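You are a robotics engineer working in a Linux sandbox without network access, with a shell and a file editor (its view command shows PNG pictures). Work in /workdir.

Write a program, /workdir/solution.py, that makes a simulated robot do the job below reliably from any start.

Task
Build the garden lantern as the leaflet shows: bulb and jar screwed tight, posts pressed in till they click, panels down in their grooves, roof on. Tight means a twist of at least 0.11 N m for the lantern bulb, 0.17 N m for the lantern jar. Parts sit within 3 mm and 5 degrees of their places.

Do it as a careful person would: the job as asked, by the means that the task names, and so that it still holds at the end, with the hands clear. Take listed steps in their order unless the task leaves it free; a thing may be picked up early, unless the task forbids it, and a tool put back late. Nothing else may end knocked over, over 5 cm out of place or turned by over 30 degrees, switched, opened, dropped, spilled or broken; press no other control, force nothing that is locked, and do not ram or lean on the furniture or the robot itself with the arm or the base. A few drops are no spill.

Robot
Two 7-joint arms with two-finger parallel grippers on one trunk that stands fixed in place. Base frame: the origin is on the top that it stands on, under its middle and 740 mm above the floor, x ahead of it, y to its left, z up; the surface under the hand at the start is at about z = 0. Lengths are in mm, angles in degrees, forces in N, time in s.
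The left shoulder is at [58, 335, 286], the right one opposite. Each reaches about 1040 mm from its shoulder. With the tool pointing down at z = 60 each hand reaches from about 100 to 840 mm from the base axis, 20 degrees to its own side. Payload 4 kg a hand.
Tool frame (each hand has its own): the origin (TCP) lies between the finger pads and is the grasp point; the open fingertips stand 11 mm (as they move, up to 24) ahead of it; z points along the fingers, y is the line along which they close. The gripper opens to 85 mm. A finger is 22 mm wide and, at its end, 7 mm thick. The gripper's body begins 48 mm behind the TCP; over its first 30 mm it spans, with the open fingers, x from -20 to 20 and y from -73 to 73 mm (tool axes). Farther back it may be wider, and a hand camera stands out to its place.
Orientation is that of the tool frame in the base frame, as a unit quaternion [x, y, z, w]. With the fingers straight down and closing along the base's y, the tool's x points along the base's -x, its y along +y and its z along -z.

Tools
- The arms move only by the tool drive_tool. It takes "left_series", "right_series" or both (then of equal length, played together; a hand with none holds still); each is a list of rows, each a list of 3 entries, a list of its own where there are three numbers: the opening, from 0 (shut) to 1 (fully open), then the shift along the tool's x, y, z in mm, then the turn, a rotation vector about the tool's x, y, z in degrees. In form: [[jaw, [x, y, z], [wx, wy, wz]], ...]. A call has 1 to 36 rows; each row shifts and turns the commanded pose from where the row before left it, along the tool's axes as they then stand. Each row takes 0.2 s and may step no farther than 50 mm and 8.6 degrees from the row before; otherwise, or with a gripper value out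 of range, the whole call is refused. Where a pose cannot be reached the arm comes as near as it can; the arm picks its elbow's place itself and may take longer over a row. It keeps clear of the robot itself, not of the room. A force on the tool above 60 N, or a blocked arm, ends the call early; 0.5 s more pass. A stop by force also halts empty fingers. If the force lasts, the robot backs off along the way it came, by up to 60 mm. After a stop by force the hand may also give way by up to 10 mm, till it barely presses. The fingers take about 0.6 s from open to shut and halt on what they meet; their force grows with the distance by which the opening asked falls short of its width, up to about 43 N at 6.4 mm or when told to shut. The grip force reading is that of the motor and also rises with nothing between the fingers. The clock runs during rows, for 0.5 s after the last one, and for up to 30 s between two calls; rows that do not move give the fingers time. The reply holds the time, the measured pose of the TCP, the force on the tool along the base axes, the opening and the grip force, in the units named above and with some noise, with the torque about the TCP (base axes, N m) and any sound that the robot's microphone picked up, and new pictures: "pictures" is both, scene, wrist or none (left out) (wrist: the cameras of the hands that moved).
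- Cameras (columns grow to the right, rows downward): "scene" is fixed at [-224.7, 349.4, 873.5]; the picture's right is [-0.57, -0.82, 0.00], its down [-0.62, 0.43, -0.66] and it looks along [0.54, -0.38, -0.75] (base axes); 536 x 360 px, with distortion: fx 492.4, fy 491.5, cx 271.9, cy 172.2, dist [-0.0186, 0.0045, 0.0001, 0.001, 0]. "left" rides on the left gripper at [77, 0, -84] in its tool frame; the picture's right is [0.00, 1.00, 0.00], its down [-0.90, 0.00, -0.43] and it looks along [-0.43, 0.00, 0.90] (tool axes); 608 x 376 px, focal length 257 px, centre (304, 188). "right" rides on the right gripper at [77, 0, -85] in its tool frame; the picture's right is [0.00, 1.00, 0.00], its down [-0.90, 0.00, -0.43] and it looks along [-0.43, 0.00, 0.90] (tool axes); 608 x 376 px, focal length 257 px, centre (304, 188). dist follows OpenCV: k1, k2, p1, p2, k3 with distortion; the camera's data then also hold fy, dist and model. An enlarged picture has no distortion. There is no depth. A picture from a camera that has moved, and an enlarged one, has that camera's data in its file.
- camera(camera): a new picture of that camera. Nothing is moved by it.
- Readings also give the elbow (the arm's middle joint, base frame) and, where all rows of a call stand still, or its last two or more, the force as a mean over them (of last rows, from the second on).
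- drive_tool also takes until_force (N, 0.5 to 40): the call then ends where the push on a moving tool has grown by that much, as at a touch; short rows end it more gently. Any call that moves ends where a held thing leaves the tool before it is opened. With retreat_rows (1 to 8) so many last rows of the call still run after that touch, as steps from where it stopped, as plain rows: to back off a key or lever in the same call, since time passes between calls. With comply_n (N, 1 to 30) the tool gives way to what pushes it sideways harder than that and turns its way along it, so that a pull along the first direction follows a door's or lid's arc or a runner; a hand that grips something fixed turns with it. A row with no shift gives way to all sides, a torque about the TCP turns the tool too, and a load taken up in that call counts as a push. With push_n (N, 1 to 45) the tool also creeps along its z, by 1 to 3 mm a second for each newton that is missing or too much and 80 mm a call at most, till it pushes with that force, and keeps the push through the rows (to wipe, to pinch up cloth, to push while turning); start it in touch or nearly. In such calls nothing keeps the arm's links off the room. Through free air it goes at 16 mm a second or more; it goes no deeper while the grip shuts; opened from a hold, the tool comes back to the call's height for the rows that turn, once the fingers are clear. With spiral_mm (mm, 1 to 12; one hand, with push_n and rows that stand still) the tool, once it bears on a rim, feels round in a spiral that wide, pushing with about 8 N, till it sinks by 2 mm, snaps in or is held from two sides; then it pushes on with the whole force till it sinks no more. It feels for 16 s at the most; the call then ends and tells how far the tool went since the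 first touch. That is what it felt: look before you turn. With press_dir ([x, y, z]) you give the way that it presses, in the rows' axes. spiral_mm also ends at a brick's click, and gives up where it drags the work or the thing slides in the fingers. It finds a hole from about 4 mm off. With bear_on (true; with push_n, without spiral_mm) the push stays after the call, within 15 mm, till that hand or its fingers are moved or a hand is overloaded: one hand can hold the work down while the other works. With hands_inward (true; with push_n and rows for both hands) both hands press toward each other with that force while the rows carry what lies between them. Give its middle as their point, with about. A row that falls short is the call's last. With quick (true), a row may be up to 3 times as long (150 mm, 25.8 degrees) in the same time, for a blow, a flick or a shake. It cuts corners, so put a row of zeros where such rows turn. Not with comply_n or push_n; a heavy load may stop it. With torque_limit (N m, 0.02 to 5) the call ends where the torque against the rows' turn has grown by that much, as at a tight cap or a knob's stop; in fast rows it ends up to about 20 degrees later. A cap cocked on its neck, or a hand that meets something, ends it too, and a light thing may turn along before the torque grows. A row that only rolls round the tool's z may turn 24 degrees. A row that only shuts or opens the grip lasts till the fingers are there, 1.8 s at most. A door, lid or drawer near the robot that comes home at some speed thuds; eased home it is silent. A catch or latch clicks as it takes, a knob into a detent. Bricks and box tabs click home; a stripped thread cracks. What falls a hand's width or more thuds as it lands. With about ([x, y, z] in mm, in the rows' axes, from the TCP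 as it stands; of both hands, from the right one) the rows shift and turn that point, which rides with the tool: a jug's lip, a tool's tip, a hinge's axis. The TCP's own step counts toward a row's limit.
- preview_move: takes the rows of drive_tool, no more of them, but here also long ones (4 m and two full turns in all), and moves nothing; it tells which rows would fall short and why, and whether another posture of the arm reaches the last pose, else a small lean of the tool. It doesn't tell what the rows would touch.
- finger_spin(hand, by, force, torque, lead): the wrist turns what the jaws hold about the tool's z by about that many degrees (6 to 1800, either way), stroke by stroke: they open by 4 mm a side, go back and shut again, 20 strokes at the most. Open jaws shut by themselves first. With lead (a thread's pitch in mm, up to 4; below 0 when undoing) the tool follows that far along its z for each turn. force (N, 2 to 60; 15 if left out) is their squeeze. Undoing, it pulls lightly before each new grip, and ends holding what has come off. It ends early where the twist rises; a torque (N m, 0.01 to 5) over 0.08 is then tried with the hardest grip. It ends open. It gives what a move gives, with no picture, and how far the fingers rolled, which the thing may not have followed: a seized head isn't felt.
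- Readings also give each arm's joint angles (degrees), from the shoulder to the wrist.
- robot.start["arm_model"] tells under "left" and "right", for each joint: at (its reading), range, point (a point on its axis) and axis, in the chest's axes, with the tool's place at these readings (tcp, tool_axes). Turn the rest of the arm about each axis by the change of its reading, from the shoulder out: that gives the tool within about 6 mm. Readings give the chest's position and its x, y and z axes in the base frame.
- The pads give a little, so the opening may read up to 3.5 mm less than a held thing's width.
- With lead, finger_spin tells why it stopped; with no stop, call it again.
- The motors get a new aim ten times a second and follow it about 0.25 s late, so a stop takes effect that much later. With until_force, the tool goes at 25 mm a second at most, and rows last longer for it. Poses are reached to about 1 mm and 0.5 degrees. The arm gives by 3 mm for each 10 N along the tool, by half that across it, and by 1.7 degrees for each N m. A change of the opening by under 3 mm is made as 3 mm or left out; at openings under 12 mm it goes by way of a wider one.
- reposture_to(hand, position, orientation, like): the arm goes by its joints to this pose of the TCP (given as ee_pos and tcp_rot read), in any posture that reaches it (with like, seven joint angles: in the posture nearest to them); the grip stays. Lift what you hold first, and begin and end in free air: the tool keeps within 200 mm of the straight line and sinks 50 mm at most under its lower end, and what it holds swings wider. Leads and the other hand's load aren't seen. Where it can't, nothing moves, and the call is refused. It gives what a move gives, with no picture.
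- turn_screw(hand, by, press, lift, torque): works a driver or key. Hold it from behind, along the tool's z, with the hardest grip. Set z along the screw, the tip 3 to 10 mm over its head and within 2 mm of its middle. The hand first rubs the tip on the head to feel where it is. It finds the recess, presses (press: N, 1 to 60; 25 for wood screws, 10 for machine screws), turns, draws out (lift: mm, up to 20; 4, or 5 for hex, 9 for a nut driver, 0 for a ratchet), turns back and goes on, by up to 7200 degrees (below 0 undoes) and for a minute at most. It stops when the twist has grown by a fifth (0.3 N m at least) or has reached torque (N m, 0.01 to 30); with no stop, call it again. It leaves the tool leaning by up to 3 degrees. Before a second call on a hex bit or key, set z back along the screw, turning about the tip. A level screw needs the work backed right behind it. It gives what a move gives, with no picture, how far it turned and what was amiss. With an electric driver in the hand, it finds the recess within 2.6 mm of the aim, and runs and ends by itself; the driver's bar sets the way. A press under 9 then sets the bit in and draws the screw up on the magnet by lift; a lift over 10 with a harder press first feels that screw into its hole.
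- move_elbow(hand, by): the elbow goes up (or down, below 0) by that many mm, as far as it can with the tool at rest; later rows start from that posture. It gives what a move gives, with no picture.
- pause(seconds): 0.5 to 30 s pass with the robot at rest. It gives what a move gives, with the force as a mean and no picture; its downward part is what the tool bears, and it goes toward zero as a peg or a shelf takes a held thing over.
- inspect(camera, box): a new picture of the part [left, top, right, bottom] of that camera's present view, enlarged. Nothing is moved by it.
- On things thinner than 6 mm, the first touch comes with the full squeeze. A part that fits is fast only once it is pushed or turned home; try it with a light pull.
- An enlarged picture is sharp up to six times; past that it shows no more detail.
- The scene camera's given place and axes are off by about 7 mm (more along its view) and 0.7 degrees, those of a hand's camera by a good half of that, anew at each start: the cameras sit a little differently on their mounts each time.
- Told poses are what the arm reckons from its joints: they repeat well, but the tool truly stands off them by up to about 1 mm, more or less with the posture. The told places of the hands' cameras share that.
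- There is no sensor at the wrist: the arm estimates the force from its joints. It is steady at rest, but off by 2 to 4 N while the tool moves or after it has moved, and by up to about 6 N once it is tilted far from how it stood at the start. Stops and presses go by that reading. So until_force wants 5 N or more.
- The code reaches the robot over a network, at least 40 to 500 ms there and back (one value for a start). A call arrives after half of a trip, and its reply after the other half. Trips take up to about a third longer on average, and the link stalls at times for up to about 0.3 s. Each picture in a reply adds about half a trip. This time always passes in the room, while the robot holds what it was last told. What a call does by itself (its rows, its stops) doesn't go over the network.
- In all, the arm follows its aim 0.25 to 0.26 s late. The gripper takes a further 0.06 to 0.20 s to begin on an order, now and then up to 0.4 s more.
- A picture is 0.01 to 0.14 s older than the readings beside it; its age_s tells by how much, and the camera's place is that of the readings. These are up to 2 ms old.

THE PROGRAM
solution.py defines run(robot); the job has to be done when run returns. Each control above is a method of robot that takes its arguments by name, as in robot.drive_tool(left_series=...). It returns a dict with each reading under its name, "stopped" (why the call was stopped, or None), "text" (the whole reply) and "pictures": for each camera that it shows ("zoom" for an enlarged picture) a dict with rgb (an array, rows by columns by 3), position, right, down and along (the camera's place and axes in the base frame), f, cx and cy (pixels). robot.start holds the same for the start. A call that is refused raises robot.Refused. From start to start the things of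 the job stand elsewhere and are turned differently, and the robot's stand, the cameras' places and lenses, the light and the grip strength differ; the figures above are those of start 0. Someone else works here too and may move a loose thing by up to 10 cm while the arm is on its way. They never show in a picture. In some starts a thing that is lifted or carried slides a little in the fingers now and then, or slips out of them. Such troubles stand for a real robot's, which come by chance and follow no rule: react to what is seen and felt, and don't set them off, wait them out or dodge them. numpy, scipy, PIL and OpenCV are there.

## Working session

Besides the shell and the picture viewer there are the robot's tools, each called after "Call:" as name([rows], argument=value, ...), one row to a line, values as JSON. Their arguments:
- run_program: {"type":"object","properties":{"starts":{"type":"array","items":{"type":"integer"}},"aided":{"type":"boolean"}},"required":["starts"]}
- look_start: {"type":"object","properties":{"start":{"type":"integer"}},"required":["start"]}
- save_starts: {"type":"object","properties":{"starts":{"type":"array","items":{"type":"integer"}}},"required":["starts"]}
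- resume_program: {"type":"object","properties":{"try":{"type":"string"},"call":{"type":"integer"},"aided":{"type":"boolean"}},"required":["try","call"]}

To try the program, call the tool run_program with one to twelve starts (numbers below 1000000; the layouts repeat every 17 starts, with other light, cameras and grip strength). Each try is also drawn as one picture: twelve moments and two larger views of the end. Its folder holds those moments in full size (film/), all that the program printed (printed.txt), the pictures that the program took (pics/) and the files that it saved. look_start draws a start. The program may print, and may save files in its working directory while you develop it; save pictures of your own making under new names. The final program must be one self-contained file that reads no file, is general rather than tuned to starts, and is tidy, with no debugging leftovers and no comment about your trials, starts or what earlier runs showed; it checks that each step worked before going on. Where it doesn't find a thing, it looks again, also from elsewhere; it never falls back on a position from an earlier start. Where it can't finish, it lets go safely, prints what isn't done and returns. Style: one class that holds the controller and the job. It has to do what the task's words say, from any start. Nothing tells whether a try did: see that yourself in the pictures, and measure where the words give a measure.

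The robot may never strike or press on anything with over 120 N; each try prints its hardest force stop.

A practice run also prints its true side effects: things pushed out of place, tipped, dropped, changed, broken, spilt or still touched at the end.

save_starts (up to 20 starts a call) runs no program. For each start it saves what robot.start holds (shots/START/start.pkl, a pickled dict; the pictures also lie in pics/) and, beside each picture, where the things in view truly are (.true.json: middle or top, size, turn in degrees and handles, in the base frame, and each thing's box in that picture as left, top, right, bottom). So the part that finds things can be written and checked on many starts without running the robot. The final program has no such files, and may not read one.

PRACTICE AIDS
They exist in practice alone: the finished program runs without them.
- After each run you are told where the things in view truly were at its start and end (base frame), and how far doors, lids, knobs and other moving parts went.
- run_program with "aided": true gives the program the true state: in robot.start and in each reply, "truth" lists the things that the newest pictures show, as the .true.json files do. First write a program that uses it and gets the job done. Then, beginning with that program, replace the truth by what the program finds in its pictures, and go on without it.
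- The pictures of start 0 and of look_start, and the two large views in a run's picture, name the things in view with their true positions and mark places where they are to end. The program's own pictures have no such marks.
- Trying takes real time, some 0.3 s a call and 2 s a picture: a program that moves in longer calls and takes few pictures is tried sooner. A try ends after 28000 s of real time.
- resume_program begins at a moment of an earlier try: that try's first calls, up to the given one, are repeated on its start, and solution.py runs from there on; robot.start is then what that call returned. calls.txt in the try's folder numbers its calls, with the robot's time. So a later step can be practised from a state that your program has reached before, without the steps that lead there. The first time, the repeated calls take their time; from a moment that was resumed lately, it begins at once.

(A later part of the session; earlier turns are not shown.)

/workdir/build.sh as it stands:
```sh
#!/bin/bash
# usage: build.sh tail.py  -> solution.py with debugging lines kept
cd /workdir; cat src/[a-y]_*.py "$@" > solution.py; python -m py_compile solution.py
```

```bash
cd /workdir && cat src/f_look.py src/g_grasp.py
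```

```text
    # ---------------------------------------------------------------- looking round

    def travel_to_best(self, hand, options, make_room=True):
        """Travels to the first pose of the cheapest option (cost, poses, ...) that can be reached, and returns it."""
        rated = []
        reachable = [option for option in options if self.within_reach(hand, option[1])]
        for option in cheapest_first(reachable)[:60]:
            if len(rated) > 2 and option[0] > min(cost for cost, _ in rated):
                break
            costs = self.choose_postures(hand, option[1])[1]
            if len(costs):
                rated.append((option[0] + costs[0], option))
        for _, option in cheapest_first(rated)[:5]:
            if self.travel(hand, *option[1]):
                return option
        if options and make_room:
            self.park(OTHER[hand])
            return self.travel_to_best(hand, options, make_room=False)
        raise RuntimeError(f"the {hand} hand finds no way to where it should go")

    def park(self, hand):
        """Takes a hand out of the other's way."""
        poses = [shift(380, SIDE[hand] * y, 400) @ turn(Z, yaw) @ DOWN for y, yaw in grid((420, 380), range(0, 360, 90))]
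        self.travel_to_best(hand, [(0, [pose]) for pose in poses], make_room=False)

    def watch(self, hand):
        """Sets an empty hand where its camera has the lantern in view from the side."""
        target, balls = apply(self.plinth.pose, Z * 120), self.hand_balls(FULL_OPEN)
        options = [(abs(turned) + abs(slant - 55) + (far - 400) / 2,
                    [self.viewpoint(target, far, SIDE[hand] * -90 + turned, slant)])
                   for far, turned, slant in grid((400, 440), (0, -20, 20, -35, 35), (55, 45))]
        if not any(max(gap(self.pose(hand), poses[0])) < 10 for _, poses in options):
            self.travel_to_best(hand, [each for each in options if self.hand_clearance(each[1], balls)[0] > 30])
            self.grip(hand, FULL_OPEN)

    def view_from(self, hand, thing, bearings, slants, margin=15):
        """A picture of a thing from the handiest of these directions that shows it well."""
        form, options = self.shapes[thing.kind], []
        target = apply(thing.pose, (form.low + form.high) / 2)
        balls = self.hand_balls(self.width(hand))
        for bearing, slant in grid(bearings, slants):
            for farther in (0, 60, 120):
                pose = self.viewpoint(target, 290 + farther, bearing, slant)
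                if self.hand_clearance([pose], balls)[0] > 30:
                    view = Record(hand=hand, tool=pose, robot=np.zeros((0, 4)))
                    rays = apply(thing.pose, form.points) + 2 * Z - self.eye(view)[:3, 3]
                    screened = self.hidden(thing, shift(z=-1e4), view, rays, np.full(len(rays), -1)).mean()
                    options.append((300 * screened + farther / 3, [pose]))
                    break
        self.travel_to_best(hand, options)
        return self.picture_of(hand, thing, margin)

    def scan(self, places=((500, 90), (340, 60), (260, 130), (330, 340), (500, 350))):
        """Takes wide pictures of the whole table from above."""
        self.survey = []
        for side in HANDS:
            hand = OTHER[side] if self.held[side] else side
            self.park(OTHER[hand])
            for x, y in places:
                if self.travel(hand, shift(x, SIDE[side] * y, 380) @ turn(Y, 8 + 10 * (x < 270)) @ DOWN):
                    self.survey.append(self.picture(hand, [110, 0, 498, 240]))

    def find_plinth(self, *counts):
        """Finds the plinth in the survey, with the parts of one of these numbers of steps on it."""
        self.forget(self.plinth)
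        finds = []
        for count in counts:
            self.shapes["plinth"] = lantern(count)
            finds += [(thing, count) for thing in self.find("plinth", self.survey)]
            self.forget(*self.all_of("plinth"))
        print('find plinth', [(P(t.pose), t.dbg, c) for t, c in finds])  #DBG
        self.plinth, count = max(finds, key=lambda each: each[0].belief, default=(self.plinth, counts[0]))
        self.shapes["plinth"] = lantern(count)
        self.things += [self.plinth] if self.plinth else []
        if not finds:
            raise RuntimeError("the plinth is not seen")

    def calibrate_on_plinth(self, hand):
        """Calibrates a hand's camera; returns where that hand takes the plinth to be."""
        self.park(OTHER[hand])
        views = [self.view_from(hand, self.plinth, SIDE[hand] * bearing + np.array([0, -20, 20]), slants, margin=25)
                 for bearing, slants in ((0, (35, 28)), (90, (0, 5)), (180, (10, 15)), (260, (48, 40)))]
        spreads = [[play, play, play, 0.8, 0.8, 2] for play in (4, 9, 16)]
        seen = self.calibrate(hand, [self.refit(self.plinth, [view], spreads) for view in views], 0)
        level = self.feel(hand, apply(seen, [46, 25, 0]) * [1, 1, 0] + Z * DECK, 60)
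        if abs(level) > 4:
            raise RuntimeError("the plinth is not felt where it is seen")
        return self.calibrate(hand, [self.fit(self.plinth, seen, [view], [1, 1, 1, 0.3, 0.3, 0.5]) for view in views], level)

    def look_round(self):
        """Surveys the table, calibrates both cameras and finds all things."""
        unseen, wall = Record(kind="unseen", pose=np.eye(4)), Record(kind="wall", pose=shift(570, -80))
        self.things = [unseen, wall, Record(kind="mast", pose=np.eye(4))]
        for hand in HANDS:
            column = self.forward(hand, self.joints(hand)[None])[1][0, 0]
            self.things.append(Record(kind="foot", pose=shift(*column[:2])))
            self.rise(hand, 380 - self.aim[hand][2, 3])
        self.scan()
        for leaflet in self.find("leaflet", self.survey):
            wall.pose = shift(*leaflet.pose[:2, 3])
        self.find_plinth(0)
        self.forget(unseen)
        seen = {hand: self.calibrate_on_plinth(hand) for hand in HANDS[::-1]}
        print('plinth', P(seen['right']), P(seen['left']))  #DBG
        if max(gap(*seen.values())) > 4:
            raise RuntimeError("the hands see the plinth in different places")
        middle = sum(seen.values()) / 2
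        self.plinth.pose = frame(middle[:3, 3] * [1, 1, 0], Z, middle[:3, 0])
        for hand in HANDS:
            change = apply(self.plinth.pose, Z * DECK) - apply(seen[hand], Z * DECK)
            self.offset[hand], self.aim[hand] = self.offset[hand] + change, shift(*change) @ self.aim[hand]
        self.find_parts()

    def find_parts(self, counts=COUNTS):
        """Finds the leaflet, the boards and so many loose parts of each kind in the survey."""
        self.forget(*[thing for thing in self.things if thing.kind in ("leaflet", "board", *SLOTS, *COUNTS)])
        self.find("leaflet", self.survey)
        self.find("roof", self.survey, counts["roof"])
        for board in self.find("board", self.survey, 2):
            options = [Record(kind=kind, pose=board.pose @ turn(Z, yaw)) for kind in SLOTS for yaw in (0, 180)]
            holder = max(options, key=lambda each: self.fit(each, each.pose, self.survey, [1, 1, 1, 0.1, 0.1, 0.3]).score)
            kind, slots = SLOTS[holder.kind]
            parts = [Record(kind=kind, pose=holder.pose @ slot) for slot in slots]
            self.things += [holder] + parts
            for part in parts:
                fit = self.fit(part, part.pose, self.survey, [2, 2, 0.5, 0.5, 0.5, 1])
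                part.pose, part.belief = fit.pose, fit.score * self.trust(kind, fit.pose)
                part.dbg = (1, round(fit.score, 2))  #DBG
            parts.sort(key=lambda part: -part.belief)
            self.forget(*parts[counts[kind]:], *[part for part in parts if part.belief < 0.85 * LEAST_SCORE[kind]])
        for kind, count in counts.items():
            if len(self.all_of(kind)) < count:
                self.find(kind, self.survey, count - len(self.all_of(kind)))
        for thing in self.things[4:]: print('  ', thing.kind, P(thing.pose), getattr(thing, 'dbg', ''))  #DBG

    def locate_plinth(self, *hands):
        """Measures the plinth anew with these hands' cameras."""
        views = [self.picture_of(hand, self.plinth) for hand in hands]
        fit = self.refit(self.plinth, views, [[play, play, 0.3, 0.1, 0.1, play] for play in (3, 10)])
        print('locate plinth', P(fit.pose), round(fit.score, 2), 'v', views[0].n)  #DBG
        if fit.score < LEAST_SCORE["plinth"]:
            raise RuntimeError("the plinth is not where it was")
        self.plinth.pose = frame(fit.pose[:3, 3] * [1, 1, 0], Z, fit.pose[:3, 0])

    # ---------------------------------------------------------------- taking a part

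    @staticmethod
    def is_upright(thing):
        return thing.pose[2, 2] > 0.85

    def spread_of(self, thing):
        return np.array(RESTS[thing.kind][0 if self.is_upright(thing) != (thing.kind == "jar") else -1].spread, float)

    def top_grips(self, thing):
        """Costs, widths and tool poses, in the part's frame, that hold it from its top."""
        grip = GRIPS[thing.kind]
        return [(8 * abs(rake), grip.width, shift(z=SHAPES[thing.kind].high[2] - grip.depth / 2) @ turn(Z, roll) @ DOWN
                 @ turn(Y, rake) @ shift(z=grip.depth / 2 - self.fingertip(grip.width)))
                for rake in either_way(grip.rake) for roll in range(0, 360, grip.roll)]

    def side_grips(self, thing):
        """Costs, widths and tool poses, in the part's frame, that take it as it lies."""
        grip = GRIPS[thing.kind]
        down = -thing.pose[2, :3] * [1, 1, 0]
        if not grip.lean:
            down = max((X, -X, Y, -Y), key=lambda axis: axis @ down)
        return [(2 * abs(lean) + 1.5 * abs(rake) + 25 * number, width, turn(Z, lean) @ frame(Z * along, down, Z * way)
                 @ turn(Y, rake) @ shift(z=past - self.fingertip(width)))
                for number, (along, width, past) in enumerate(grip.sides)
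                for lean, rake, way in grid(either_way(grip.lean), either_way(grip.lean), (1, -1))]

    def takings(self, thing, grasp, width):
        """Costs and tool poses, in the part's frame, that take it by its top from a hand that holds it by grasp."""
        theirs, mine = self.hand_balls(width + 8), self.hand_balls(GRIPS[thing.kind].width + 16)
        costs, _, poses = zip(*self.top_grips(thing))
        rooms = apart(apply(np.array(poses), mine[:, :3]), mine[:, 3], apply(grasp, theirs[:, :3]), theirs[:, 3])
        return [(cost + 25 * max(0, 10 - room), pose) for cost, pose, room in zip(costs, poses, rooms) if room > 3]

    def grasp_options(self, thing, moved=np.eye(4)):
        """Ways to take a part, after it is moved so: (cost, [pose before it, grasp, lifted], opening, width)."""
        options, upright = [], self.is_upright(thing)
        for cost, width, grasp in self.top_grips(thing) if upright else self.side_grips(thing):
            pose = moved @ thing.pose @ grasp
            poses = [pose @ shift(z=-22 - (GRIPS[thing.kind].depth if upright else 15 + min(width / 2, 26))),
                     pose, shift(z=140) @ pose]
            way = between(poses[0], pose, 12, 5) + between(pose, poses[2], 24, 5)
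            shut, found = self.hand_clearance([pose], self.hand_balls(width), [thing])[0], []
            for spare in (16, 7) if shut > -1.5 and (upright or self.takings(thing, grasp, width)) else ():
                opening = min(width + spare, FULL_OPEN)
                room = min(shut, *self.hand_clearance(way, self.hand_balls(opening), [thing]))
                if room > -1.5:
                    found.append((cost + 25 * max(0, 3 - room) + 2 * (16 - spare), poses, opening, width))
            options += cheapest_first(found)[:1]
        return options

    def hands_for(self, thing):
        """Both hands, first the one that takes a part more easily."""
        options = self.grasp_options(thing)
        return sorted(HANDS, key=lambda hand: min((cost - SIDE[hand] * thing.pose[1, 3] / 2 for cost, poses, *_ in options
                                                   if self.within_reach(hand, poses)), default=np.inf))

    def measure(self, thing, views, spread):
        """Measures a loose part where it was last seen."""
        fit = self.fit_any_way(thing, thing.pose, views, spread)
        print('measure', thing.kind, P(fit.pose), round(fit.score, 2), 'moved', np.round(gap(fit.pose, thing.pose), 1), 'v', views[0].n)  #DBG
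        if fit.score < LEAST_SCORE[thing.kind]:
            self.misses.append(Record(kind=thing.kind, pose=thing.pose))
            raise RuntimeError(f"the {thing.kind} is not where it was")
        return fit.pose

    def shove(self, hand, thing):
        """Slides a lying part with shut fingers to where there is room to take it."""
        points, options = apply(thing.pose, SHAPES[thing.kind].points), []
        tip = thing.pose[:3, 3] - Z * 0.7 * GRIPS[thing.kind].sides[0][2]
        for bearing, far in grid(range(0, 360, 90), (30, 70, 110)):
            way = apply(turn(Z, bearing), unit(thing.pose[:3, 2] * [1, 1, 0]))
            room = self.distance(points + np.linspace(0, way * far, 12)[:, None], [thing], table=False)
            rubbing = max(0, (np.minimum(room[0], 0) - room).max())
            if rubbing > 4:
                continue
            behind = ((points - tip) @ way).min() - 13
            for cost, *_ in cheapest_first(self.grasp_options(thing, shift(*way * far)))[:1]:
                for side in (1, -1):
                    poses = [frame(tip + way * (behind + along) + Z * (self.fingertip(0) + up), -Z, np.cross(way, Z * side))
                             for along, up in ((-12, 70), (-12, 0), (far, 0), (far - 12, 0), (far - 12, 70))]
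                    track = [pose for a, b in zip(poses, poses[1:]) for pose in between(a, b, 10, 5)]
                    if self.hand_clearance(track, self.hand_balls(0), [thing]).min() > -1:
                        options.append((cost + far + 50 * rubbing, poses))
        poses = self.travel_to_best(hand, options)[1]
        self.grip(hand, 0)
        self.line(hand, *poses[1:], step=4, until_force=10)

    def pick(self, hand, thing):
        """Takes a loose part and lifts it."""
        self.watch(OTHER[hand])
        self.locate_plinth(OTHER[hand])
        spread = self.spread_of(thing)
        views = [self.view_from(hand, thing, range(0, 360, 45), [slant], margin=25) for slant in (40, 5)]
        thing.pose = self.measure(thing, views, spread * 1.5)
        options = self.grasp_options(thing)
        if not options and not self.is_upright(thing):
            self.shove(hand, thing)
            raise RuntimeError(f"the {thing.kind} had to be slid clear")
        cost, poses, opening, width = self.travel_to_best(hand, options)
        if np.hypot(*(thing.pose - self.measure(thing, [self.picture_of(hand, thing)], spread / 2))[:2, 3]) > 5:
            raise RuntimeError(f"the {thing.kind} has moved")
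        self.grip(hand, opening)
        self.settle(hand, poses[0] @ shift(z=10))
        self.line(hand, poses[1], step=4, until_force=10)
        short = gap(self.pose(hand), poses[1])[0]
        thing.width = 0 if short > 6 else self.grip(hand, 0)
        print('pick', hand, 'cost', int(cost), 'short', short.round(1), 'width', thing.width, self.joints(hand), self.now['clock'])  #DBG
        if abs(thing.width - width) > min(3, width / 2):
            self.grip(hand, opening)
            self.line(hand, poses[0], step=10)
            raise RuntimeError(f"the {thing.kind} was not gripped")
        thing.in_hand = inverse(self.pose(hand)) @ thing.pose
        self.held[hand] = thing
        self.line(hand, poses[2], step=10)

    def measure_held(self, hand):
        """Measures with both cameras how a part sits in a hand; the pads leave it free only in their plane."""
        thing = self.held[hand]
        thing.in_hand = frame(thing.in_hand[:3, 3] * [1, 0, 1], thing.in_hand[:3, 2] * [1, 0, 1], thing.in_hand[:3, 0])
        pads = inverse(thing.in_hand) @ frame(Z * 10, thing.in_hand[:3, 2], np.cross(Y, thing.in_hand[:3, 2]))
        views = [self.picture_of(each, thing, margin=18) for each in HANDS]
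        fit = self.refit(thing, views, [[play, 0.2, play, 0.15, play, 0.5] for play in (2, 5, 12)], pads)
        change = inverse(self.place_of(thing) @ pads) @ fit.pose @ pads  #DBG
        print('held', thing.kind, 'change', change[:3, 3].round(1), rotvec(change).round(1), [round(fit.score, 2), 0], 'v', views[0].n)  #DBG
        if fit.score < 0.85 * LEAST_SCORE[thing.kind]:
            raise RuntimeError(f"the {thing.kind} is not seen clearly in the {hand} hand")
        thing.in_hand = inverse(self.pose(hand)) @ fit.pose

    def hand_over(self, giver):
        """Passes a part that was picked up lying to the other hand, which takes it from its top."""
        thing, taker = self.held[giver], OTHER[giver]
        grip, away = GRIPS[thing.kind], thing.in_hand[2, :3] * [1, 1, 0]
        balls, options = np.vstack([self.hand_balls(self.width(giver)), self.load_balls(giver)]), []
        for z, slope, swing in grid((230, 280, 330), (25, 35), (20, 30)):
            top = (turn(Z, SIDE[giver] * swing) @ turn(X, SIDE[giver] * (90 - slope)))[:3, 2]
            pose = frame([330, SIDE[giver] * 60, z], top, -Z) @ inverse(thing.in_hand @ frame(0 * Z, Z, away))
            if self.hand_clearance([pose], balls)[0] > 50:
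                options.append((z / 3, [pose]))
        self.travel_to_best(giver, options)
        self.grip(taker, FULL_OPEN)
        options = [(cost, [self.place_of(thing) @ grasp @ shift(z=z) for z in (-grip.depth - 45, 0)], grasp)
                   for cost, grasp in self.takings(thing, inverse(thing.in_hand), thing.width)]
        grasp = self.travel_to_best(taker, options, make_room=False)[2]
        self.measure_held(giver)
        goal = self.place_of(thing) @ grasp
        self.grip(taker, grip.width + 16)
        self.settle(taker, goal @ shift(z=-grip.depth - 10))
        self.line(taker, goal, step=4, until_force=10)
        if gap(self.pose(taker), goal)[0] > 6 or abs(self.grip(taker, 0) - grip.width) > min(3, grip.width / 2):
            self.grip(taker, grip.width + 16)
            self.line(taker, goal @ shift(z=-grip.depth - 45), step=15)
            raise RuntimeError(f"the {taker} hand did not get the {thing.kind}")
        print('taken', self.width(taker), self.force(taker), self.force(giver), self.now['clock'])  #DBG
        thing.in_hand, thing.width = inverse(self.pose(taker)) @ self.place_of(thing), self.width(taker)
        self.held[giver], self.held[taker] = None, thing
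        self.grip(giver, self.width(giver) + 16)
        self.line(giver, self.aim[giver] @ shift(z=-70), step=15)
```

```bash
cd /workdir && cat src/h_job.py src/z_run.py sm.py ed.py
```

```text
    # ---------------------------------------------------------------- building a part in

    def hover(self, hand, seat):
        """Brings a held part over its seat and measures both; returns the tool pose that puts it there."""
        thing, options = self.held[hand], []
        fitting = FITTINGS[thing.kind]

        def tool_at(yaw, height=0.0):
            return shift(z=height) @ self.plinth.pose @ seat @ turn(Z, yaw) @ inverse(thing.in_hand)

        self.watch(OTHER[hand])
        self.locate_plinth(OTHER[hand])
        for yaw, swivel in grid(range(0, 360, fitting.step), (0, 45, -45, 80, -80)):
            shown = tool_at(yaw + swivel, fitting.hover)
            edge_on = (unit(self.pose(OTHER[hand])[:2, 2]) @ unit(shown[:2, 0])) ** 2
            if edge_on < 0.6:
                last = yaw - 90 * bool(fitting.twist)
                poses = [shift(z=30) @ shown, shown, tool_at(yaw, fitting.hover), tool_at(yaw), tool_at(last), tool_at(last, 60)]
                options.append((300 * edge_on + abs(swivel), poses, yaw))
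        _, poses, yaw = self.travel_to_best(hand, options, make_room=False)
        self.has_hovered = True
        self.line(hand, poses[1], step=5, until_force=10)
        self.measure_held(hand)
        self.locate_plinth(*HANDS)
        self.line(hand, tool_at(yaw, fitting.hover), step=8, angle=5)
        return tool_at(yaw)

    def insert(self, hand, seat):
        """Lowers a held part into its seat till it comes to rest, and lets go of it."""
        thing = self.held[hand]
        fitting, tool = FITTINGS[thing.kind], self.hover(hand, seat)

        def lower():
            self.line(hand, shift(z=fitting.rest - 6 + tool[2, 3] - self.aim[hand][2, 3]) @ self.aim[hand],
                      step=2, until_force=7)
            print('lowered', (self.pose(hand)[:3, 3] - tool[:3, 3]).round(1), self.now['clock'])  #DBG
            return self.pose(hand)[2, 3] - tool[2, 3] < min(35, (fitting.rest + fitting.entry) / 2)

        if not self.line(hand, shift(z=fitting.entry + 6) @ tool, step=5, until_force=8):
            self.settle(hand, shift(z=fitting.entry + 4) @ tool)
            tru(self, OTHER[hand], thing.kind, self.plinth.pose @ seat)  #DBG
            is_down = lower()
            if not is_down:
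                self.push_down(hand, 10, spiral_mm=4)
                is_down = lower()
            if is_down:
                if fitting.twist:
                    axis = shift(*self.place_of(thing)[:3, 3])
                    arc = [axis @ turn(Z, -angle) @ inverse(axis) @ self.aim[hand] for angle in range(5, 91, 5)]
                    self.line(hand, *arc, push_n=5, torque_limit=fitting.twist)
                    print('engaged', (self.pose(hand)[:3, 3] - tool[:3, 3]).round(1), self.force(hand))  #DBG
                self.let_go(hand)
                return
        self.line(hand, shift(z=fitting.hover) @ tool, step=8)
        raise RuntimeError(f"the {thing.kind} does not go in")

    def let_go(self, hand):
        thing, self.held[hand] = self.held[hand], None
        self.forget(thing)
        self.grip(hand, thing.width + 9.5)
        if np.abs(self.force(hand)).max() > 4: print('! let go force', self.force(hand))  #DBG
        self.rise(hand, GRIPS[thing.kind].depth + 30, step=10)

    def reach_down(self, hand, point, height):
        """Brings an upright hand to a height over a point; returns its pose at that point."""
        poses = [frame(point, -Z, self.aim[hand][:3, 0]) @ turn(Z, roll) for roll in range(0, 360, 90)]
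        return self.travel_to_best(hand, [(0, [shift(z=height) @ pose, pose]) for pose in poses])[1][1]

    def screw(self, hand, kind, seat):
        """Runs a part down its thread, then tightens it under a push that keeps the plinth from turning along."""
        grip, fitting = GRIPS[kind], FITTINGS[kind]
        height = SHAPES[kind].high[2] - grip.depth + self.fingertip(grip.width) + fitting.rest
        pose = self.reach_down(hand, apply(self.plinth.pose @ seat, Z * height), grip.depth + 20)
        self.grip(hand, grip.width + 14)
        self.line(hand, pose, step=4, until_force=10)
        for _ in range(4):
            self.call("finger_spin", hand=hand, by=900, force=20, torque=0.1, lead=3)
            self.aim[hand], self.opening[hand] = self.pose(hand), self.width(hand)
            for _ in range(4):
                if abs(self.grip(hand, 0) - grip.width) > 3:
                    self.grip(hand, grip.width + 14)
                    raise RuntimeError(f"the {kind} is not felt in its place")
                before = self.pose(hand)
                stop = self.line(hand, *[self.aim[hand]] * 5, self.aim[hand] @ turn(Z, 15), angle=0.5, rest=0,
                                 push_n=20, torque_limit=fitting.twist)
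                turned = gap(before, self.pose(hand))[1]
                print('tighten', kind, round(turned, 1), self.now[hand + '_torque'], bool(stop))  #DBG
                self.grip(hand, grip.width + 14)
                if stop and "torque" in stop and turned < 4:
                    self.rise(hand, grip.depth + 30, step=10)
                    return
        raise RuntimeError(f"the {kind} does not get tight")

    def feel(self, hand, point, start, push=6):
        """Presses with shut fingers on what is at a point, from start mm up; returns how high it then stands over it."""
        pose = self.reach_down(hand, point + Z * self.fingertip(0), start)
        self.grip(hand, 0)
        if self.line(hand, shift(z=-8) @ pose, step=2, until_force=6):
            self.push_down(hand, push if self.pose(hand)[2, 3] < pose[2, 3] + 8 else 6)
        height = self.pose(hand)[2, 3] - pose[2, 3]
        print('pressed it', height.round(1), self.force(hand), 'clicks', self.clicks, self.now['clock'])  #DBG
        self.rise(hand, 70, step=15)
        return height

    def press(self, hand, kind, seat, start=40):
        """Presses a part home; returns how far it then stands above its seat."""
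        return self.feel(hand, apply(self.plinth.pose @ seat, Z * SHAPES[kind].high[2]), start, FITTINGS[kind].push)

    # ---------------------------------------------------------------- the job

    def holder(self):
        return next((hand for hand in HANDS if self.held[hand]), None)

    def look_again(self):
        """Finds all things anew."""
        self.scan()
        self.find_plinth(*range(self.done, self.done + 1 + (self.has_hovered and not self.holder())))
        loose = [kind for kind, _ in STEPS[self.done + bool(self.holder()):]]
        self.find_parts({kind: loose.count(kind) for kind in COUNTS})

    def fetch(self, kind, attempt):
        """Gets a part into a hand, held from its top, and returns that hand. Attempts vary the part and the hand."""
        if not self.holder():
            parts = self.all_of(kind)
            if not parts:
                raise RuntimeError(f"no {kind} is seen")
            thing = parts[attempt % len(parts)]
            self.pick(self.hands_for(thing)[attempt % 3 == 2], thing)
        if self.held[self.holder()].in_hand[2, 2] > -0.7:
            self.hand_over(self.holder())
        return self.holder()

    def add_part(self, attempt):
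        """Does the next step, from whatever state an earlier attempt has left."""
        kind, seat = STEPS[self.done]
        hand, is_seated = HANDS[attempt % 2], False
        if attempt and not (self.holder() and attempt % 2):
            self.look_again()
        if self.has_hovered and not self.holder():
            self.watch(OTHER[hand])
            self.locate_plinth(OTHER[hand])
            is_seated = -3 < self.press(hand, kind, seat, FITTINGS[kind].hover) < FITTINGS[kind].rest + 3
        if not is_seated:
            self.shapes["plinth"], self.has_hovered = lantern(self.done), False
            hand = self.fetch(kind, attempt)
            self.insert(hand, seat)
        self.shapes["plinth"] = lantern(self.done + 1)
        self.locate_plinth(*HANDS)
        if FITTINGS[kind].twist:
            self.screw(hand, kind, seat)
        if abs(self.press(hand, kind, seat)) > 2.5:
            raise RuntimeError(f"the {kind} is not felt at its height")
        if kind == "post" and not self.clicks:
            raise RuntimeError("the post has not clicked")
        self.done, self.clicks, self.has_hovered = self.done + 1, 0, False
        print('DONE', kind, self.now['clock']); checkpoint(self)  #DBG

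    def persist(self, action, attempts):
        """Tries an action till it works; after each failure the hands go up clear of things."""
        for attempt in range(attempts):
            try:
                action(attempt)
                return True
            except (RuntimeError, self.robot.Refused) as trouble:
                print(f"At {self.now['clock']:.0f} s: {trouble}.")
                print('At ', [f.name for f in __import__('traceback').extract_tb(trouble.__traceback__)][1:])  #DBG
                self.back_off()
        return False

    def back_off(self):
        for hand in HANDS:
            self.aim[hand] = self.pose(hand)
            with suppress(RuntimeError):
                self.rise(hand, max(0, 230 - self.aim[hand][2, 3]), step=5, until_force=25)

    def put_down(self, hand):
        """Sets a held part on a free spot of the table."""
        spots = grid(np.arange(250, 600, 30), SIDE[hand] * np.arange(-100, 560, 30), [10])
        options = [(-room, [frame(spot + Z * z, -Z, self.aim[hand][:3, 0]) for z in (280, 0)])
                   for spot, room in zip(spots, np.minimum(self.distance(spots, table=False), 120) * 10)]
        self.line(hand, self.travel_to_best(hand, options)[1][1], step=4, until_force=7)
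        self.let_go(hand)

    def build(self):
        is_going = self.persist(lambda attempt: self.look_round(), 4)
        checkpoint(self)  #DBG
        while is_going and self.done < len(STEPS):
            is_going = self.persist(self.add_part, 7)
        if self.holder():
            self.persist(lambda attempt: self.put_down(self.holder()), 1)
        for hand in HANDS:
            self.persist(lambda attempt: self.park(hand), 2)
        undone = ", ".join(kind for kind, _ in STEPS[self.done:])
        print(f"Not done: {undone}." if undone else "The lantern is built.")


def run(robot):
    LanternBuilder(robot).build()
"""sm.py RUNPREFIX : condensed view of the logs"""
import sys,glob,re
for f in sorted(glob.glob(f'runs/{sys.argv[1]}*/log.txt'),key=lambda f:int(f.split('start')[1].split('/')[0])):
    L=open(f).read().split('\n'); T='\n'.join(L); n=int(f.split('start')[1].split('/')[0])
    def mn(p): 
        v=[float(x) for x in re.findall(p,T,re.M)]; return '%.2f'%min(v) if v else '-'
    pr=[float(x) for x in re.findall(r'^pressed \w+ (\S+)',T,re.M)]
    sl=[(k[:2],round(max(abs(float(x)) for x in v.split()))) for k,v in re.findall(r'^held (\w+) change \[(.*?)\]',T,re.M)]
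    print('==',n,'L%d'%(n%17),L[-2][:28],'| cal',*re.findall(r'^calib.*\] (\S+)',T,re.M),'pl',mn(r'^locate plinth.* (\S+) v'),'me',mn(r'^measure.* (\S+) moved'),'he',mn(r'^held.*\[(\S+),'),'spir',T.count('first touch'),'press',pr[:2],min(pr[2:]or[0]),max(pr[2:]or[0]),'slides',*[k+str(d) for k,d in sl if d>3])
    seen=set()
    for i,l in enumerate(L):
        if l.startswith('At ') and l[3]!=' ':
            w='>'.join(re.findall(r"'(\w+)'",L[i+1])[1:]);key=l.split(':')[1]+w
            if key not in seen: print('    ',L[i-1][:110]);print('  ',l[:120],w,'x%d'%sum(l.split(':')[1] in m for m in L))
            seen.add(key)
        elif re.search('heard: (?!snap)',l) or ('!' in l and not re.search('snap|twist at|torque grew|sank and|let go',l)): print('  ',re.sub(r' p \[.*\| ',' ',l)[:200])
def sub(f,a,b):
    f='/workdir/src/'+f+'.py'; s=open(f).read(); assert s.count(a)==1,(f,a,s.count(a)); open(f,'w').write(s.replace(a,b))
def cut(f,a,z,b):
    """replace from a up to (not including) z"""
    f='/workdir/src/'+f+'.py'; s=open(f).read(); assert s.count(a)==1,(f,a,s.count(a)); i=s.index(a); j=s.index(z,i) if z else len(s); open(f,'w').write(s[:i]+b+s[j:])
```

```bash
cd /workdir && ./build.sh dbg.py src/z_run.py
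```

```text
(no output)
```

Call:
run_program(starts=[49,82,47,60,53,55,57,45])

```text
start 49: the program ran to its end; ended at 1411 s after 687 calls; force stops 0; side effects: none; picture: runs/027_start49/film.png
truly, at the start (base frame, mm): lantern plinth middle [299.0, 4.0, 40.0], turned -166.0 degrees; pierced panel middle [195.0, 283.0, 65.0], turned -90.0 degrees; pierced panel middle [255.0, 282.0, 65.0], turned -90.0 degrees; pierced panel middle [315.0, 282.0, 65.0], turned -90.0 degrees; pierced panel middle [375.0, 282.0, 65.0], turned -90.0 degrees; lantern roof middle [330.0, -196.0, 45.0], turned 142.0 degrees; lantern bulb middle [78.0, 99.0, 16.0], turned 48.0 degrees; lantern jar middle [304.0, 101.0, 27.0], turned -14.0 degrees; grooved post middle [197.0, -151.0, 77.0], turned -94.0 degrees; grooved post middle [194.0, -204.0, 77.0], turned -94.0 degrees; grooved post middle [190.0, -258.0, 77.0], turned -94.0 degrees; grooved post middle [186.0, -312.0, 77.0], turned -94.0 degrees; lantern leaflet middle [563.0, 67.0, 133.0], turned -89.0 degrees; post board middle [286.0, -238.0, 14.0], turned -94.0 degrees; panel board middle [284.0, 237.0, 16.0], turned -90.0 degrees
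truly, at the end (base frame, mm): lantern plinth middle [298.0, 4.0, 40.0], turned -165.0 degrees; pierced panel middle [255.0, -7.0, 102.0], turned 105.0 degrees; pierced panel middle [309.0, -39.0, 102.0], turned -165.0 degrees; lantern roof middle [298.0, 5.0, 186.0], turned -165.0 degrees; lantern jar middle [298.0, 4.0, 97.0], turned 141.0 degrees; grooved post middle [353.0, -28.0, 95.0], turned -75.0 degrees; grooved post middle [266.0, -51.0, 95.0], turned -75.0 degrees; grooved post middle [243.0, 36.0, 95.0], turned -75.0 degrees; panel board middle [284.0, 237.0, 16.0], turned -90.0 degrees; post board middle [286.0, -238.0, 14.0], turned -94.0 degrees

start 82: the program ran to its end; ended at 1077 s after 547 calls; force stops 0; side effects: none; picture: runs/027_start82/film.png
truly, at the start (base frame, mm): lantern plinth middle [315.0, -82.0, 40.0], turned -93.0 degrees; pierced panel middle [177.0, 190.0, 65.0], turned -85.0 degrees; pierced panel middle [236.0, 195.0, 65.0], turned -85.0 degrees; pierced panel middle [296.0, 201.0, 65.0], turned -85.0 degrees; pierced panel middle [356.0, 206.0, 65.0], turned -85.0 degrees; lantern roof middle [340.0, -264.0, 45.0], turned -85.0 degrees; lantern bulb middle [394.0, 67.0, 24.0], turned 146.0 degrees; lantern jar middle [201.0, 41.0, 35.0], turned 75.0 degrees; grooved post middle [185.0, -254.0, 77.0], turned -96.0 degrees; grooved post middle [179.0, -308.0, 77.0], turned -96.0 degrees; grooved post middle [173.0, -361.0, 77.0], turned -96.0 degrees; grooved post middle [167.0, -415.0, 77.0], turned -96.0 degrees; lantern leaflet middle [563.0, -57.0, 133.0], turned -90.0 degrees; panel board middle [270.0, 153.0, 16.0], turned -85.0 degrees; post board middle [270.0, -345.0, 14.0],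 turned -96.0 degrees
truly, at the end (base frame, mm): lantern plinth middle [315.0, -83.0, 40.0], turned -94.0 degrees; pierced panel middle [270.0, -80.0, 102.0], turned -94.0 degrees; pierced panel middle [312.0, -127.0, 102.0], turned 176.0 degrees; pierced panel middle [359.0, -86.0, 102.0], turned 86.0 degrees; pierced panel middle [317.0, -38.0, 102.0], turned 176.0 degrees; lantern roof middle [315.0, -83.0, 186.0], turned -3.0 degrees; lantern bulb middle [315.0, -83.0, 91.0], turned -105.0 degrees; grooved post middle [363.0, -40.0, 95.0], turned -94.0 degrees; grooved post middle [357.0, -130.0, 95.0], turned -92.0 degrees; grooved post middle [267.0, -125.0, 95.0], turned -94.0 degrees; grooved post middle [273.0, -35.0, 95.0], turned -93.0 degrees; post board middle [270.0, -345.0, 14.0], turned -96.0 degrees

start 47: the program ran to its end; ended at 1225 s after 609 calls; force stops 0; side effects: none; picture: runs/027_start47/film.png
truly, at the start (base frame, mm): lantern plinth middle [374.0, -48.0, 40.0], turned 22.0 degrees; pierced panel middle [235.0, 242.0, 65.0], turned -88.0 degrees; pierced panel middle [295.0, 245.0, 65.0], turned -88.0 degrees; pierced panel middle [355.0, 247.0, 65.0], turned -88.0 degrees; pierced panel middle [415.0, 250.0, 65.0], turned -88.0 degrees; lantern roof middle [342.0, -320.0, 45.0], turned 51.0 degrees; lantern bulb middle [429.0, 160.0, 25.0], turned -91.0 degrees; lantern jar middle [309.0, 152.0, 35.0], turned 54.0 degrees; grooved post middle [226.0, -240.0, 77.0], turned -100.0 degrees; grooved post middle [217.0, -293.0, 77.0], turned -100.0 degrees; grooved post middle [208.0, -346.0, 77.0], turned -100.0 degrees; grooved post middle [199.0, -400.0, 77.0], turned -100.0 degrees; lantern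 leaflet middle [605.0, 4.0, 133.0], turned -92.0 degrees; post board middle [306.0, -336.0, 14.0], turned -100.0 degrees; panel board middle [327.0, 201.0, 16.0], turned -88.0 degrees
truly, at the end (base frame, mm): lantern plinth middle [374.0, -48.0, 40.0], turned 22.0 degrees; pierced panel middle [390.0, -90.0, 102.0], turned -158.0 degrees; pierced panel middle [416.0, -32.0, 102.0], turned -68.0 degrees; lantern roof middle [375.0, -48.0, 186.0], turned 112.0 degrees; lantern bulb middle [374.0, -48.0, 91.0], turned 151.0 degrees; lantern jar middle [374.0, -48.0, 97.0], turned -73.0 degrees; grooved post middle [432.0, -73.0, 95.0], turned -68.0 degrees; grooved post middle [349.0, -107.0, 95.0], turned -68.0 degrees; post board middle [306.0, -336.0, 14.0], turned -100.0 degrees; panel board middle [327.0, 201.0, 16.0], turned -88.0 degrees

start 60: the program ran to its end; ended at 1398 s after 571 calls; force stops 0; side effects: none; picture: runs/027_start60/film.png
truly, at the start (base frame, mm): lantern plinth middle [301.0, 23.0, 40.0], turned -13.0 degrees; pierced panel middle [200.0, 355.0, 65.0], turned -90.0 degrees; pierced panel middle [260.0, 355.0, 65.0], turned -90.0 degrees; pierced panel middle [320.0, 355.0, 65.0], turned -90.0 degrees; pierced panel middle [380.0, 355.0, 65.0], turned -90.0 degrees; lantern roof middle [300.0, -254.0, 45.0], turned -13.0 degrees; lantern bulb middle [215.0, 275.0, 24.0], turned 100.0 degrees; lantern jar middle [213.0, 129.0, 26.0], turned -96.0 degrees; grooved post middle [175.0, -141.0, 77.0], turned -87.0 degrees; grooved post middle [178.0, -195.0, 77.0], turned -87.0 degrees; grooved post middle [181.0, -249.0, 77.0], turned -87.0 degrees; grooved post middle [184.0, -303.0, 77.0],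 turned -87.0 degrees; lantern leaflet middle [557.0, -55.0, 133.0], turned -87.0 degrees; panel board middle [290.0, 310.0, 16.0], turned -90.0 degrees; post board middle [274.0, -217.0, 14.0], turned -87.0 degrees
truly, at the end (base frame, mm): lantern plinth middle [301.0, 23.0, 40.0], turned -13.0 degrees; pierced panel middle [291.0, -20.0, 102.0], turned 167.0 degrees; pierced panel middle [345.0, 13.0, 102.0], turned -103.0 degrees; pierced panel middle [312.0, 67.0, 102.0], turned 167.0 degrees; lantern roof middle [302.0, 23.0, 186.0], turned 77.0 degrees; lantern jar middle [301.0, 23.0, 97.0], turned -168.0 degrees; grooved post middle [355.0, 57.0, 95.0], turned -103.0 degrees; grooved post middle [335.0, -31.0, 95.0], turned -103.0 degrees; grooved post middle [247.0, -10.0, 95.0], turned -103.0 degrees; grooved post middle [268.0, 77.0, 95.0], turned -103.0 degrees; panel board middle [289.0, 310.0, 16.0], turned -90.0 degrees; post board middle [274.0, -217.0, 14.0], turned -87.0 degrees

start 53: the program ran to its end; ended at 1256 s after 591 calls; force stops 0; side effects: none; picture: runs/027_start53/film.png
truly, at the start (base frame, mm): lantern plinth middle [233.0, -8.0, 40.0], turned -141.0 degrees; pierced panel middle [182.0, 261.0, 65.0], turned -92.0 degrees; pierced panel middle [242.0, 259.0, 65.0], turned -92.0 degrees; pierced panel middle [302.0, 257.0, 65.0], turned -92.0 degrees; pierced panel middle [362.0, 255.0, 65.0], turned -92.0 degrees; lantern roof middle [325.0, -190.0, 45.0], turned 85.0 degrees; lantern bulb middle [168.0, 147.0, 24.0], turned -25.0 degrees; lantern jar middle [323.0, 127.0, 35.0], turned -64.0 degrees; grooved post middle [195.0, -209.0, 77.0], turned -90.0 degrees; grooved post middle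 [195.0, -263.0, 77.0], turned -90.0 degrees; grooved post middle [195.0, -317.0, 77.0], turned -90.0 degrees; grooved post middle [195.0, -371.0, 77.0], turned -90.0 degrees; lantern leaflet middle [560.0, -29.0, 133.0], turned -91.0 degrees; panel board middle [271.0, 213.0, 16.0], turned -92.0 degrees; post board middle [290.0, -290.0, 14.0], turned -90.0 degrees
truly, at the end (base frame, mm): lantern plinth middle [233.0, -8.0, 40.0], turned -141.0 degrees; pierced panel middle [204.0, 27.0, 102.0], turned 39.0 degrees; pierced panel middle [198.0, -36.0, 102.0], turned 129.0 degrees; pierced panel middle [261.0, -43.0, 102.0], turned -141.0 degrees; pierced panel middle [268.0, 20.0, 102.0], turned 129.0 degrees; lantern roof middle [233.0, -8.0, 186.0], turned 129.0 degrees; lantern jar middle [233.0, -8.0, 97.0], turned 22.0 degrees; grooved post middle [170.0, -1.0, 95.0], turned -140.0 degrees; grooved post middle [240.0, 55.0, 95.0], turned -141.0 degrees; post board middle [290.0, -290.0, 14.0], turned -90.0 degrees; panel board middle [270.0, 213.0, 16.0], turned -92.0 degrees

start 55: the program ran to its end; ended at 1150 s after 561 calls; force stops 0; side effects: none; picture: runs/027_start55/film.png
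truly, at the start (base frame, mm): lantern plinth middle [298.0, 92.0, 40.0], turned -120.0 degrees; pierced panel middle [287.0, 381.0, 65.0], turned -82.0 degrees; pierced panel middle [346.0, 389.0, 65.0], turned -82.0 degrees; pierced panel middle [406.0, 397.0, 65.0], turned -82.0 degrees; lantern roof middle [375.0, -140.0, 45.0], turned 48.0 degrees; lantern bulb middle [474.0, 226.0, 15.0], turned -38.0 degrees; lantern jar middle [371.0, 276.0, 57.0], turned -82.0 degrees; grooved post middle [239.0, -126.0, 77.0], turned -94.0 degrees; grooved post middle [236.0, -180.0, 77.0], turned -94.0 degrees; grooved post middle [232.0, -234.0, 77.0], turned -94.0 degrees; grooved post middle [229.0, -288.0, 77.0], turned -94.0 degrees; lantern leaflet middle [608.0, 51.0, 133.0], turned -88.0 degrees; panel board middle [323.0, 340.0, 16.0], turned -82.0 degrees; post board middle [329.0, -213.0, 14.0], turned -94.0 degrees
truly, at the end (base frame, mm): lantern plinth middle [297.0, 92.0, 40.0], turned -120.0 degrees; pierced panel middle [275.0, 54.0, 102.0], turned 150.0 degrees; pierced panel middle [336.0, 69.0, 102.0], turned -120.0 degrees; pierced panel middle [320.0, 132.0, 102.0], turned 150.0 degrees; lantern roof middle [297.0, 92.0, 186.0], turned 61.0 degrees; lantern bulb middle [297.0, 92.0, 91.0], turned -132.0 degrees; lantern jar middle [297.0, 92.0, 97.0], turned -22.0 degrees; grooved post middle [359.0, 109.0, 95.0], turned -30.0 degrees; grooved post middle [314.0, 31.0, 95.0], turned 61.0 degrees; grooved post middle [236.0, 76.0, 95.0], turned -120.0 degrees; panel board middle [321.0, 340.0, 16.0], turned -82.0 degrees; post board middle [329.0, -213.0, 14.0], turned -93.0 degrees

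start 57: the program ran to its end; ended at 1241 s after 553 calls; force stops 0; side effects: none; picture: runs/027_start57/film.png
truly, at the start (base frame, mm): lantern plinth middle [292.0, 51.0, 40.0], turned -46.0 degrees; pierced panel middle [248.0, 375.0, 65.0], turned -88.0 degrees; pierced panel middle [308.0, 378.0, 65.0], turned -88.0 degrees; pierced panel middle [368.0, 380.0, 65.0], turned -88.0 degrees; pierced panel middle [428.0, 383.0, 65.0], turned -88.0 degrees; lantern roof middle [357.0, -303.0, 44.0], turned 68.0 degrees; lantern bulb middle [284.0, 289.0, 25.0], turned -118.0 degrees; lantern jar middle [410.0, 258.0, 35.0], turned -161.0 degrees; grooved post middle [208.0, -113.0, 77.0], turned -86.0 degrees; grooved post middle [219.0, -275.0, 77.0], turned -86.0 degrees; lantern leaflet middle [603.0, 28.0, 133.0], turned -91.0 degrees; post board middle [308.0, -188.0, 14.0], turned -86.0 degrees; panel board middle [340.0, 334.0, 16.0], turned -88.0 degrees
truly, at the end (base frame, mm): lantern plinth middle [292.0, 51.0, 40.0], turned -46.0 degrees; pierced panel middle [259.0, 20.0, 102.0], turned 134.0 degrees; pierced panel middle [323.0, 19.0, 102.0], turned -136.0 degrees; pierced panel middle [325.0, 83.0, 102.0], turned 134.0 degrees; lantern roof middle [292.0, 51.0, 186.0], turned 133.0 degrees; lantern jar middle [292.0, 51.0, 97.0], turned -61.0 degrees; grooved post middle [356.0, 50.0, 95.0], turned -47.0 degrees; grooved post middle [291.0, -12.0, 95.0], turned -136.0 degrees; grooved post middle [228.0, 52.0, 95.0], turned -137.0 degrees; panel board middle [339.0, 334.0, 16.0], turned -88.0 degrees; post board middle [308.0, -188.0, 14.0], turned -86.0 degrees

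start 45: the program ran to its end; ended at 1124 s after 542 calls; force stops 0; side effects: none; picture: runs/027_start45/film.png
truly, at the start (base frame, mm): lantern plinth middle [340.0, -50.0, 40.0], turned -37.0 degrees; pierced panel middle [229.0, 259.0, 65.0], turned -90.0 degrees; pierced panel middle [289.0, 259.0, 65.0], turned -90.0 degrees; pierced panel middle [349.0, 259.0, 65.0], turned -90.0 degrees; pierced panel middle [409.0, 259.0, 65.0], turned -90.0 degrees; lantern roof middle [347.0, -396.0, 45.0], turned -170.0 degrees; lantern bulb middle [228.0, 110.0, 24.0], turned 108.0 degrees; lantern jar middle [433.0, 37.0, 26.0], turned -85.0 degrees; grooved post middle [211.0, -226.0, 77.0], turned -97.0 degrees; grooved post middle [205.0, -279.0, 77.0], turned -97.0 degrees; grooved post middle [199.0, -333.0, 77.0], turned -97.0 degrees; grooved post middle [193.0, -387.0, 77.0], turned -97.0 degrees; lantern leaflet middle [606.0, -76.0, 133.0], turned -91.0 degrees; panel board middle [319.0, 214.0, 16.0], turned -90.0 degrees; post board middle [297.0, -317.0, 14.0], turned -97.0 degrees
truly, at the end (base frame, mm): lantern plinth middle [340.0, -50.0, 40.0], turned -37.0 degrees; pierced panel middle [313.0, -86.0, 102.0], turned 143.0 degrees; pierced panel middle [376.0, -77.0, 102.0], turned -127.0 degrees; pierced panel middle [367.0, -14.0, 102.0], turned 143.0 degrees; lantern roof middle [340.0, -49.0, 186.0], turned -127.0 degrees; lantern jar middle [340.0, -50.0, 97.0], turned 130.0 degrees; grooved post middle [349.0, -113.0, 95.0], turned -127.0 degrees; grooved post middle [277.0, -59.0, 95.0], turned -127.0 degrees; post board middle [297.0, -317.0, 14.0], turned -96.0 degrees; panel board middle [319.0,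 214.0, 16.0], turned -90.0 degrees
```

```bash
cd /workdir && python sm.py 027; grep -h "let go force" runs/027*/log.txt | head -20
```

```text
== 45 L11 The lantern is built. | cal 0.149 0.148 0.129 0.129 pl 0.71 me 0.53 he 0.50 spir 0 press [-0.2, -0.0] -0.7 0.7 slides
== 47 L13 The lantern is built. | cal 0.154 0.141 0.176 0.186 pl 0.66 me 0.34 he 0.45 spir 1 press [-0.3, 0.3] -0.3 0.7 slides
     measure bulb [428.3 159.7  22.3] z[57.3 -1.4 -0.9] x1.5 0.34 moved [2.4 0.6] v 22
   At 144 s: the bulb is not where it was. fetch>pick>measure x1
== 49 L15 The lantern is built. | cal 0.147 0.135 0.142 0.144 pl 0.69 me 0.69 he 0.58 spir 0 press [-0.2, 0.1] -0.6 0.7 slides
     measure jar [305.5 100.5  27.8] z[55.5 13.   5.5] x-167.1 0.69 moved [2.5 3.9] v 33
   At 394 s: the jar had to be slid clear. fetch>pick x2
== 53 L2 The lantern is built. | cal 0.204 0.198 0.151 0.145 pl 0.70 me 0.68 he 0.64 spir 0 press [-0.1, -0.1] -0.6 0.7 slides
== 55 L4 The lantern is built. | cal 0.105 0.109 0.126 0.114 pl 0.72 me 0.62 he 0.59 spir 0 press [-0.4, -0.4] -0.5 0.6 slides ja5
== 57 L6 The lantern is built. | cal 0.159 0.167 0.209 0.202 pl 0.71 me 0.59 he 0.61 spir 0 press [-0.1, -0.1] -0.8 0.3 slides pa4
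== 60 L9 The lantern is built. | cal 0.139 0.13 0.23 0.22 pl 0.74 me 0.55 he 0.59 spir 0 press [-0.5, -0.4] -0.4 0.4 slides
== 82 L14 The lantern is built. | cal 0.299 0.301 0.169 0.169 pl 0.63 me 0.60 he 0.52 spir 0 press [0.1, -0.1] -0.5 2.4 slides po4
! let go force [ 0.9 -0.9  4.3]
! let go force [ 4.9 -0.9 -0.1]
! let go force [-5.7 -8.4  1.9]
! let go force [ 0.6 -0.1 -4.2]
! let go force [ 5.9 -0.9  0.8]
```

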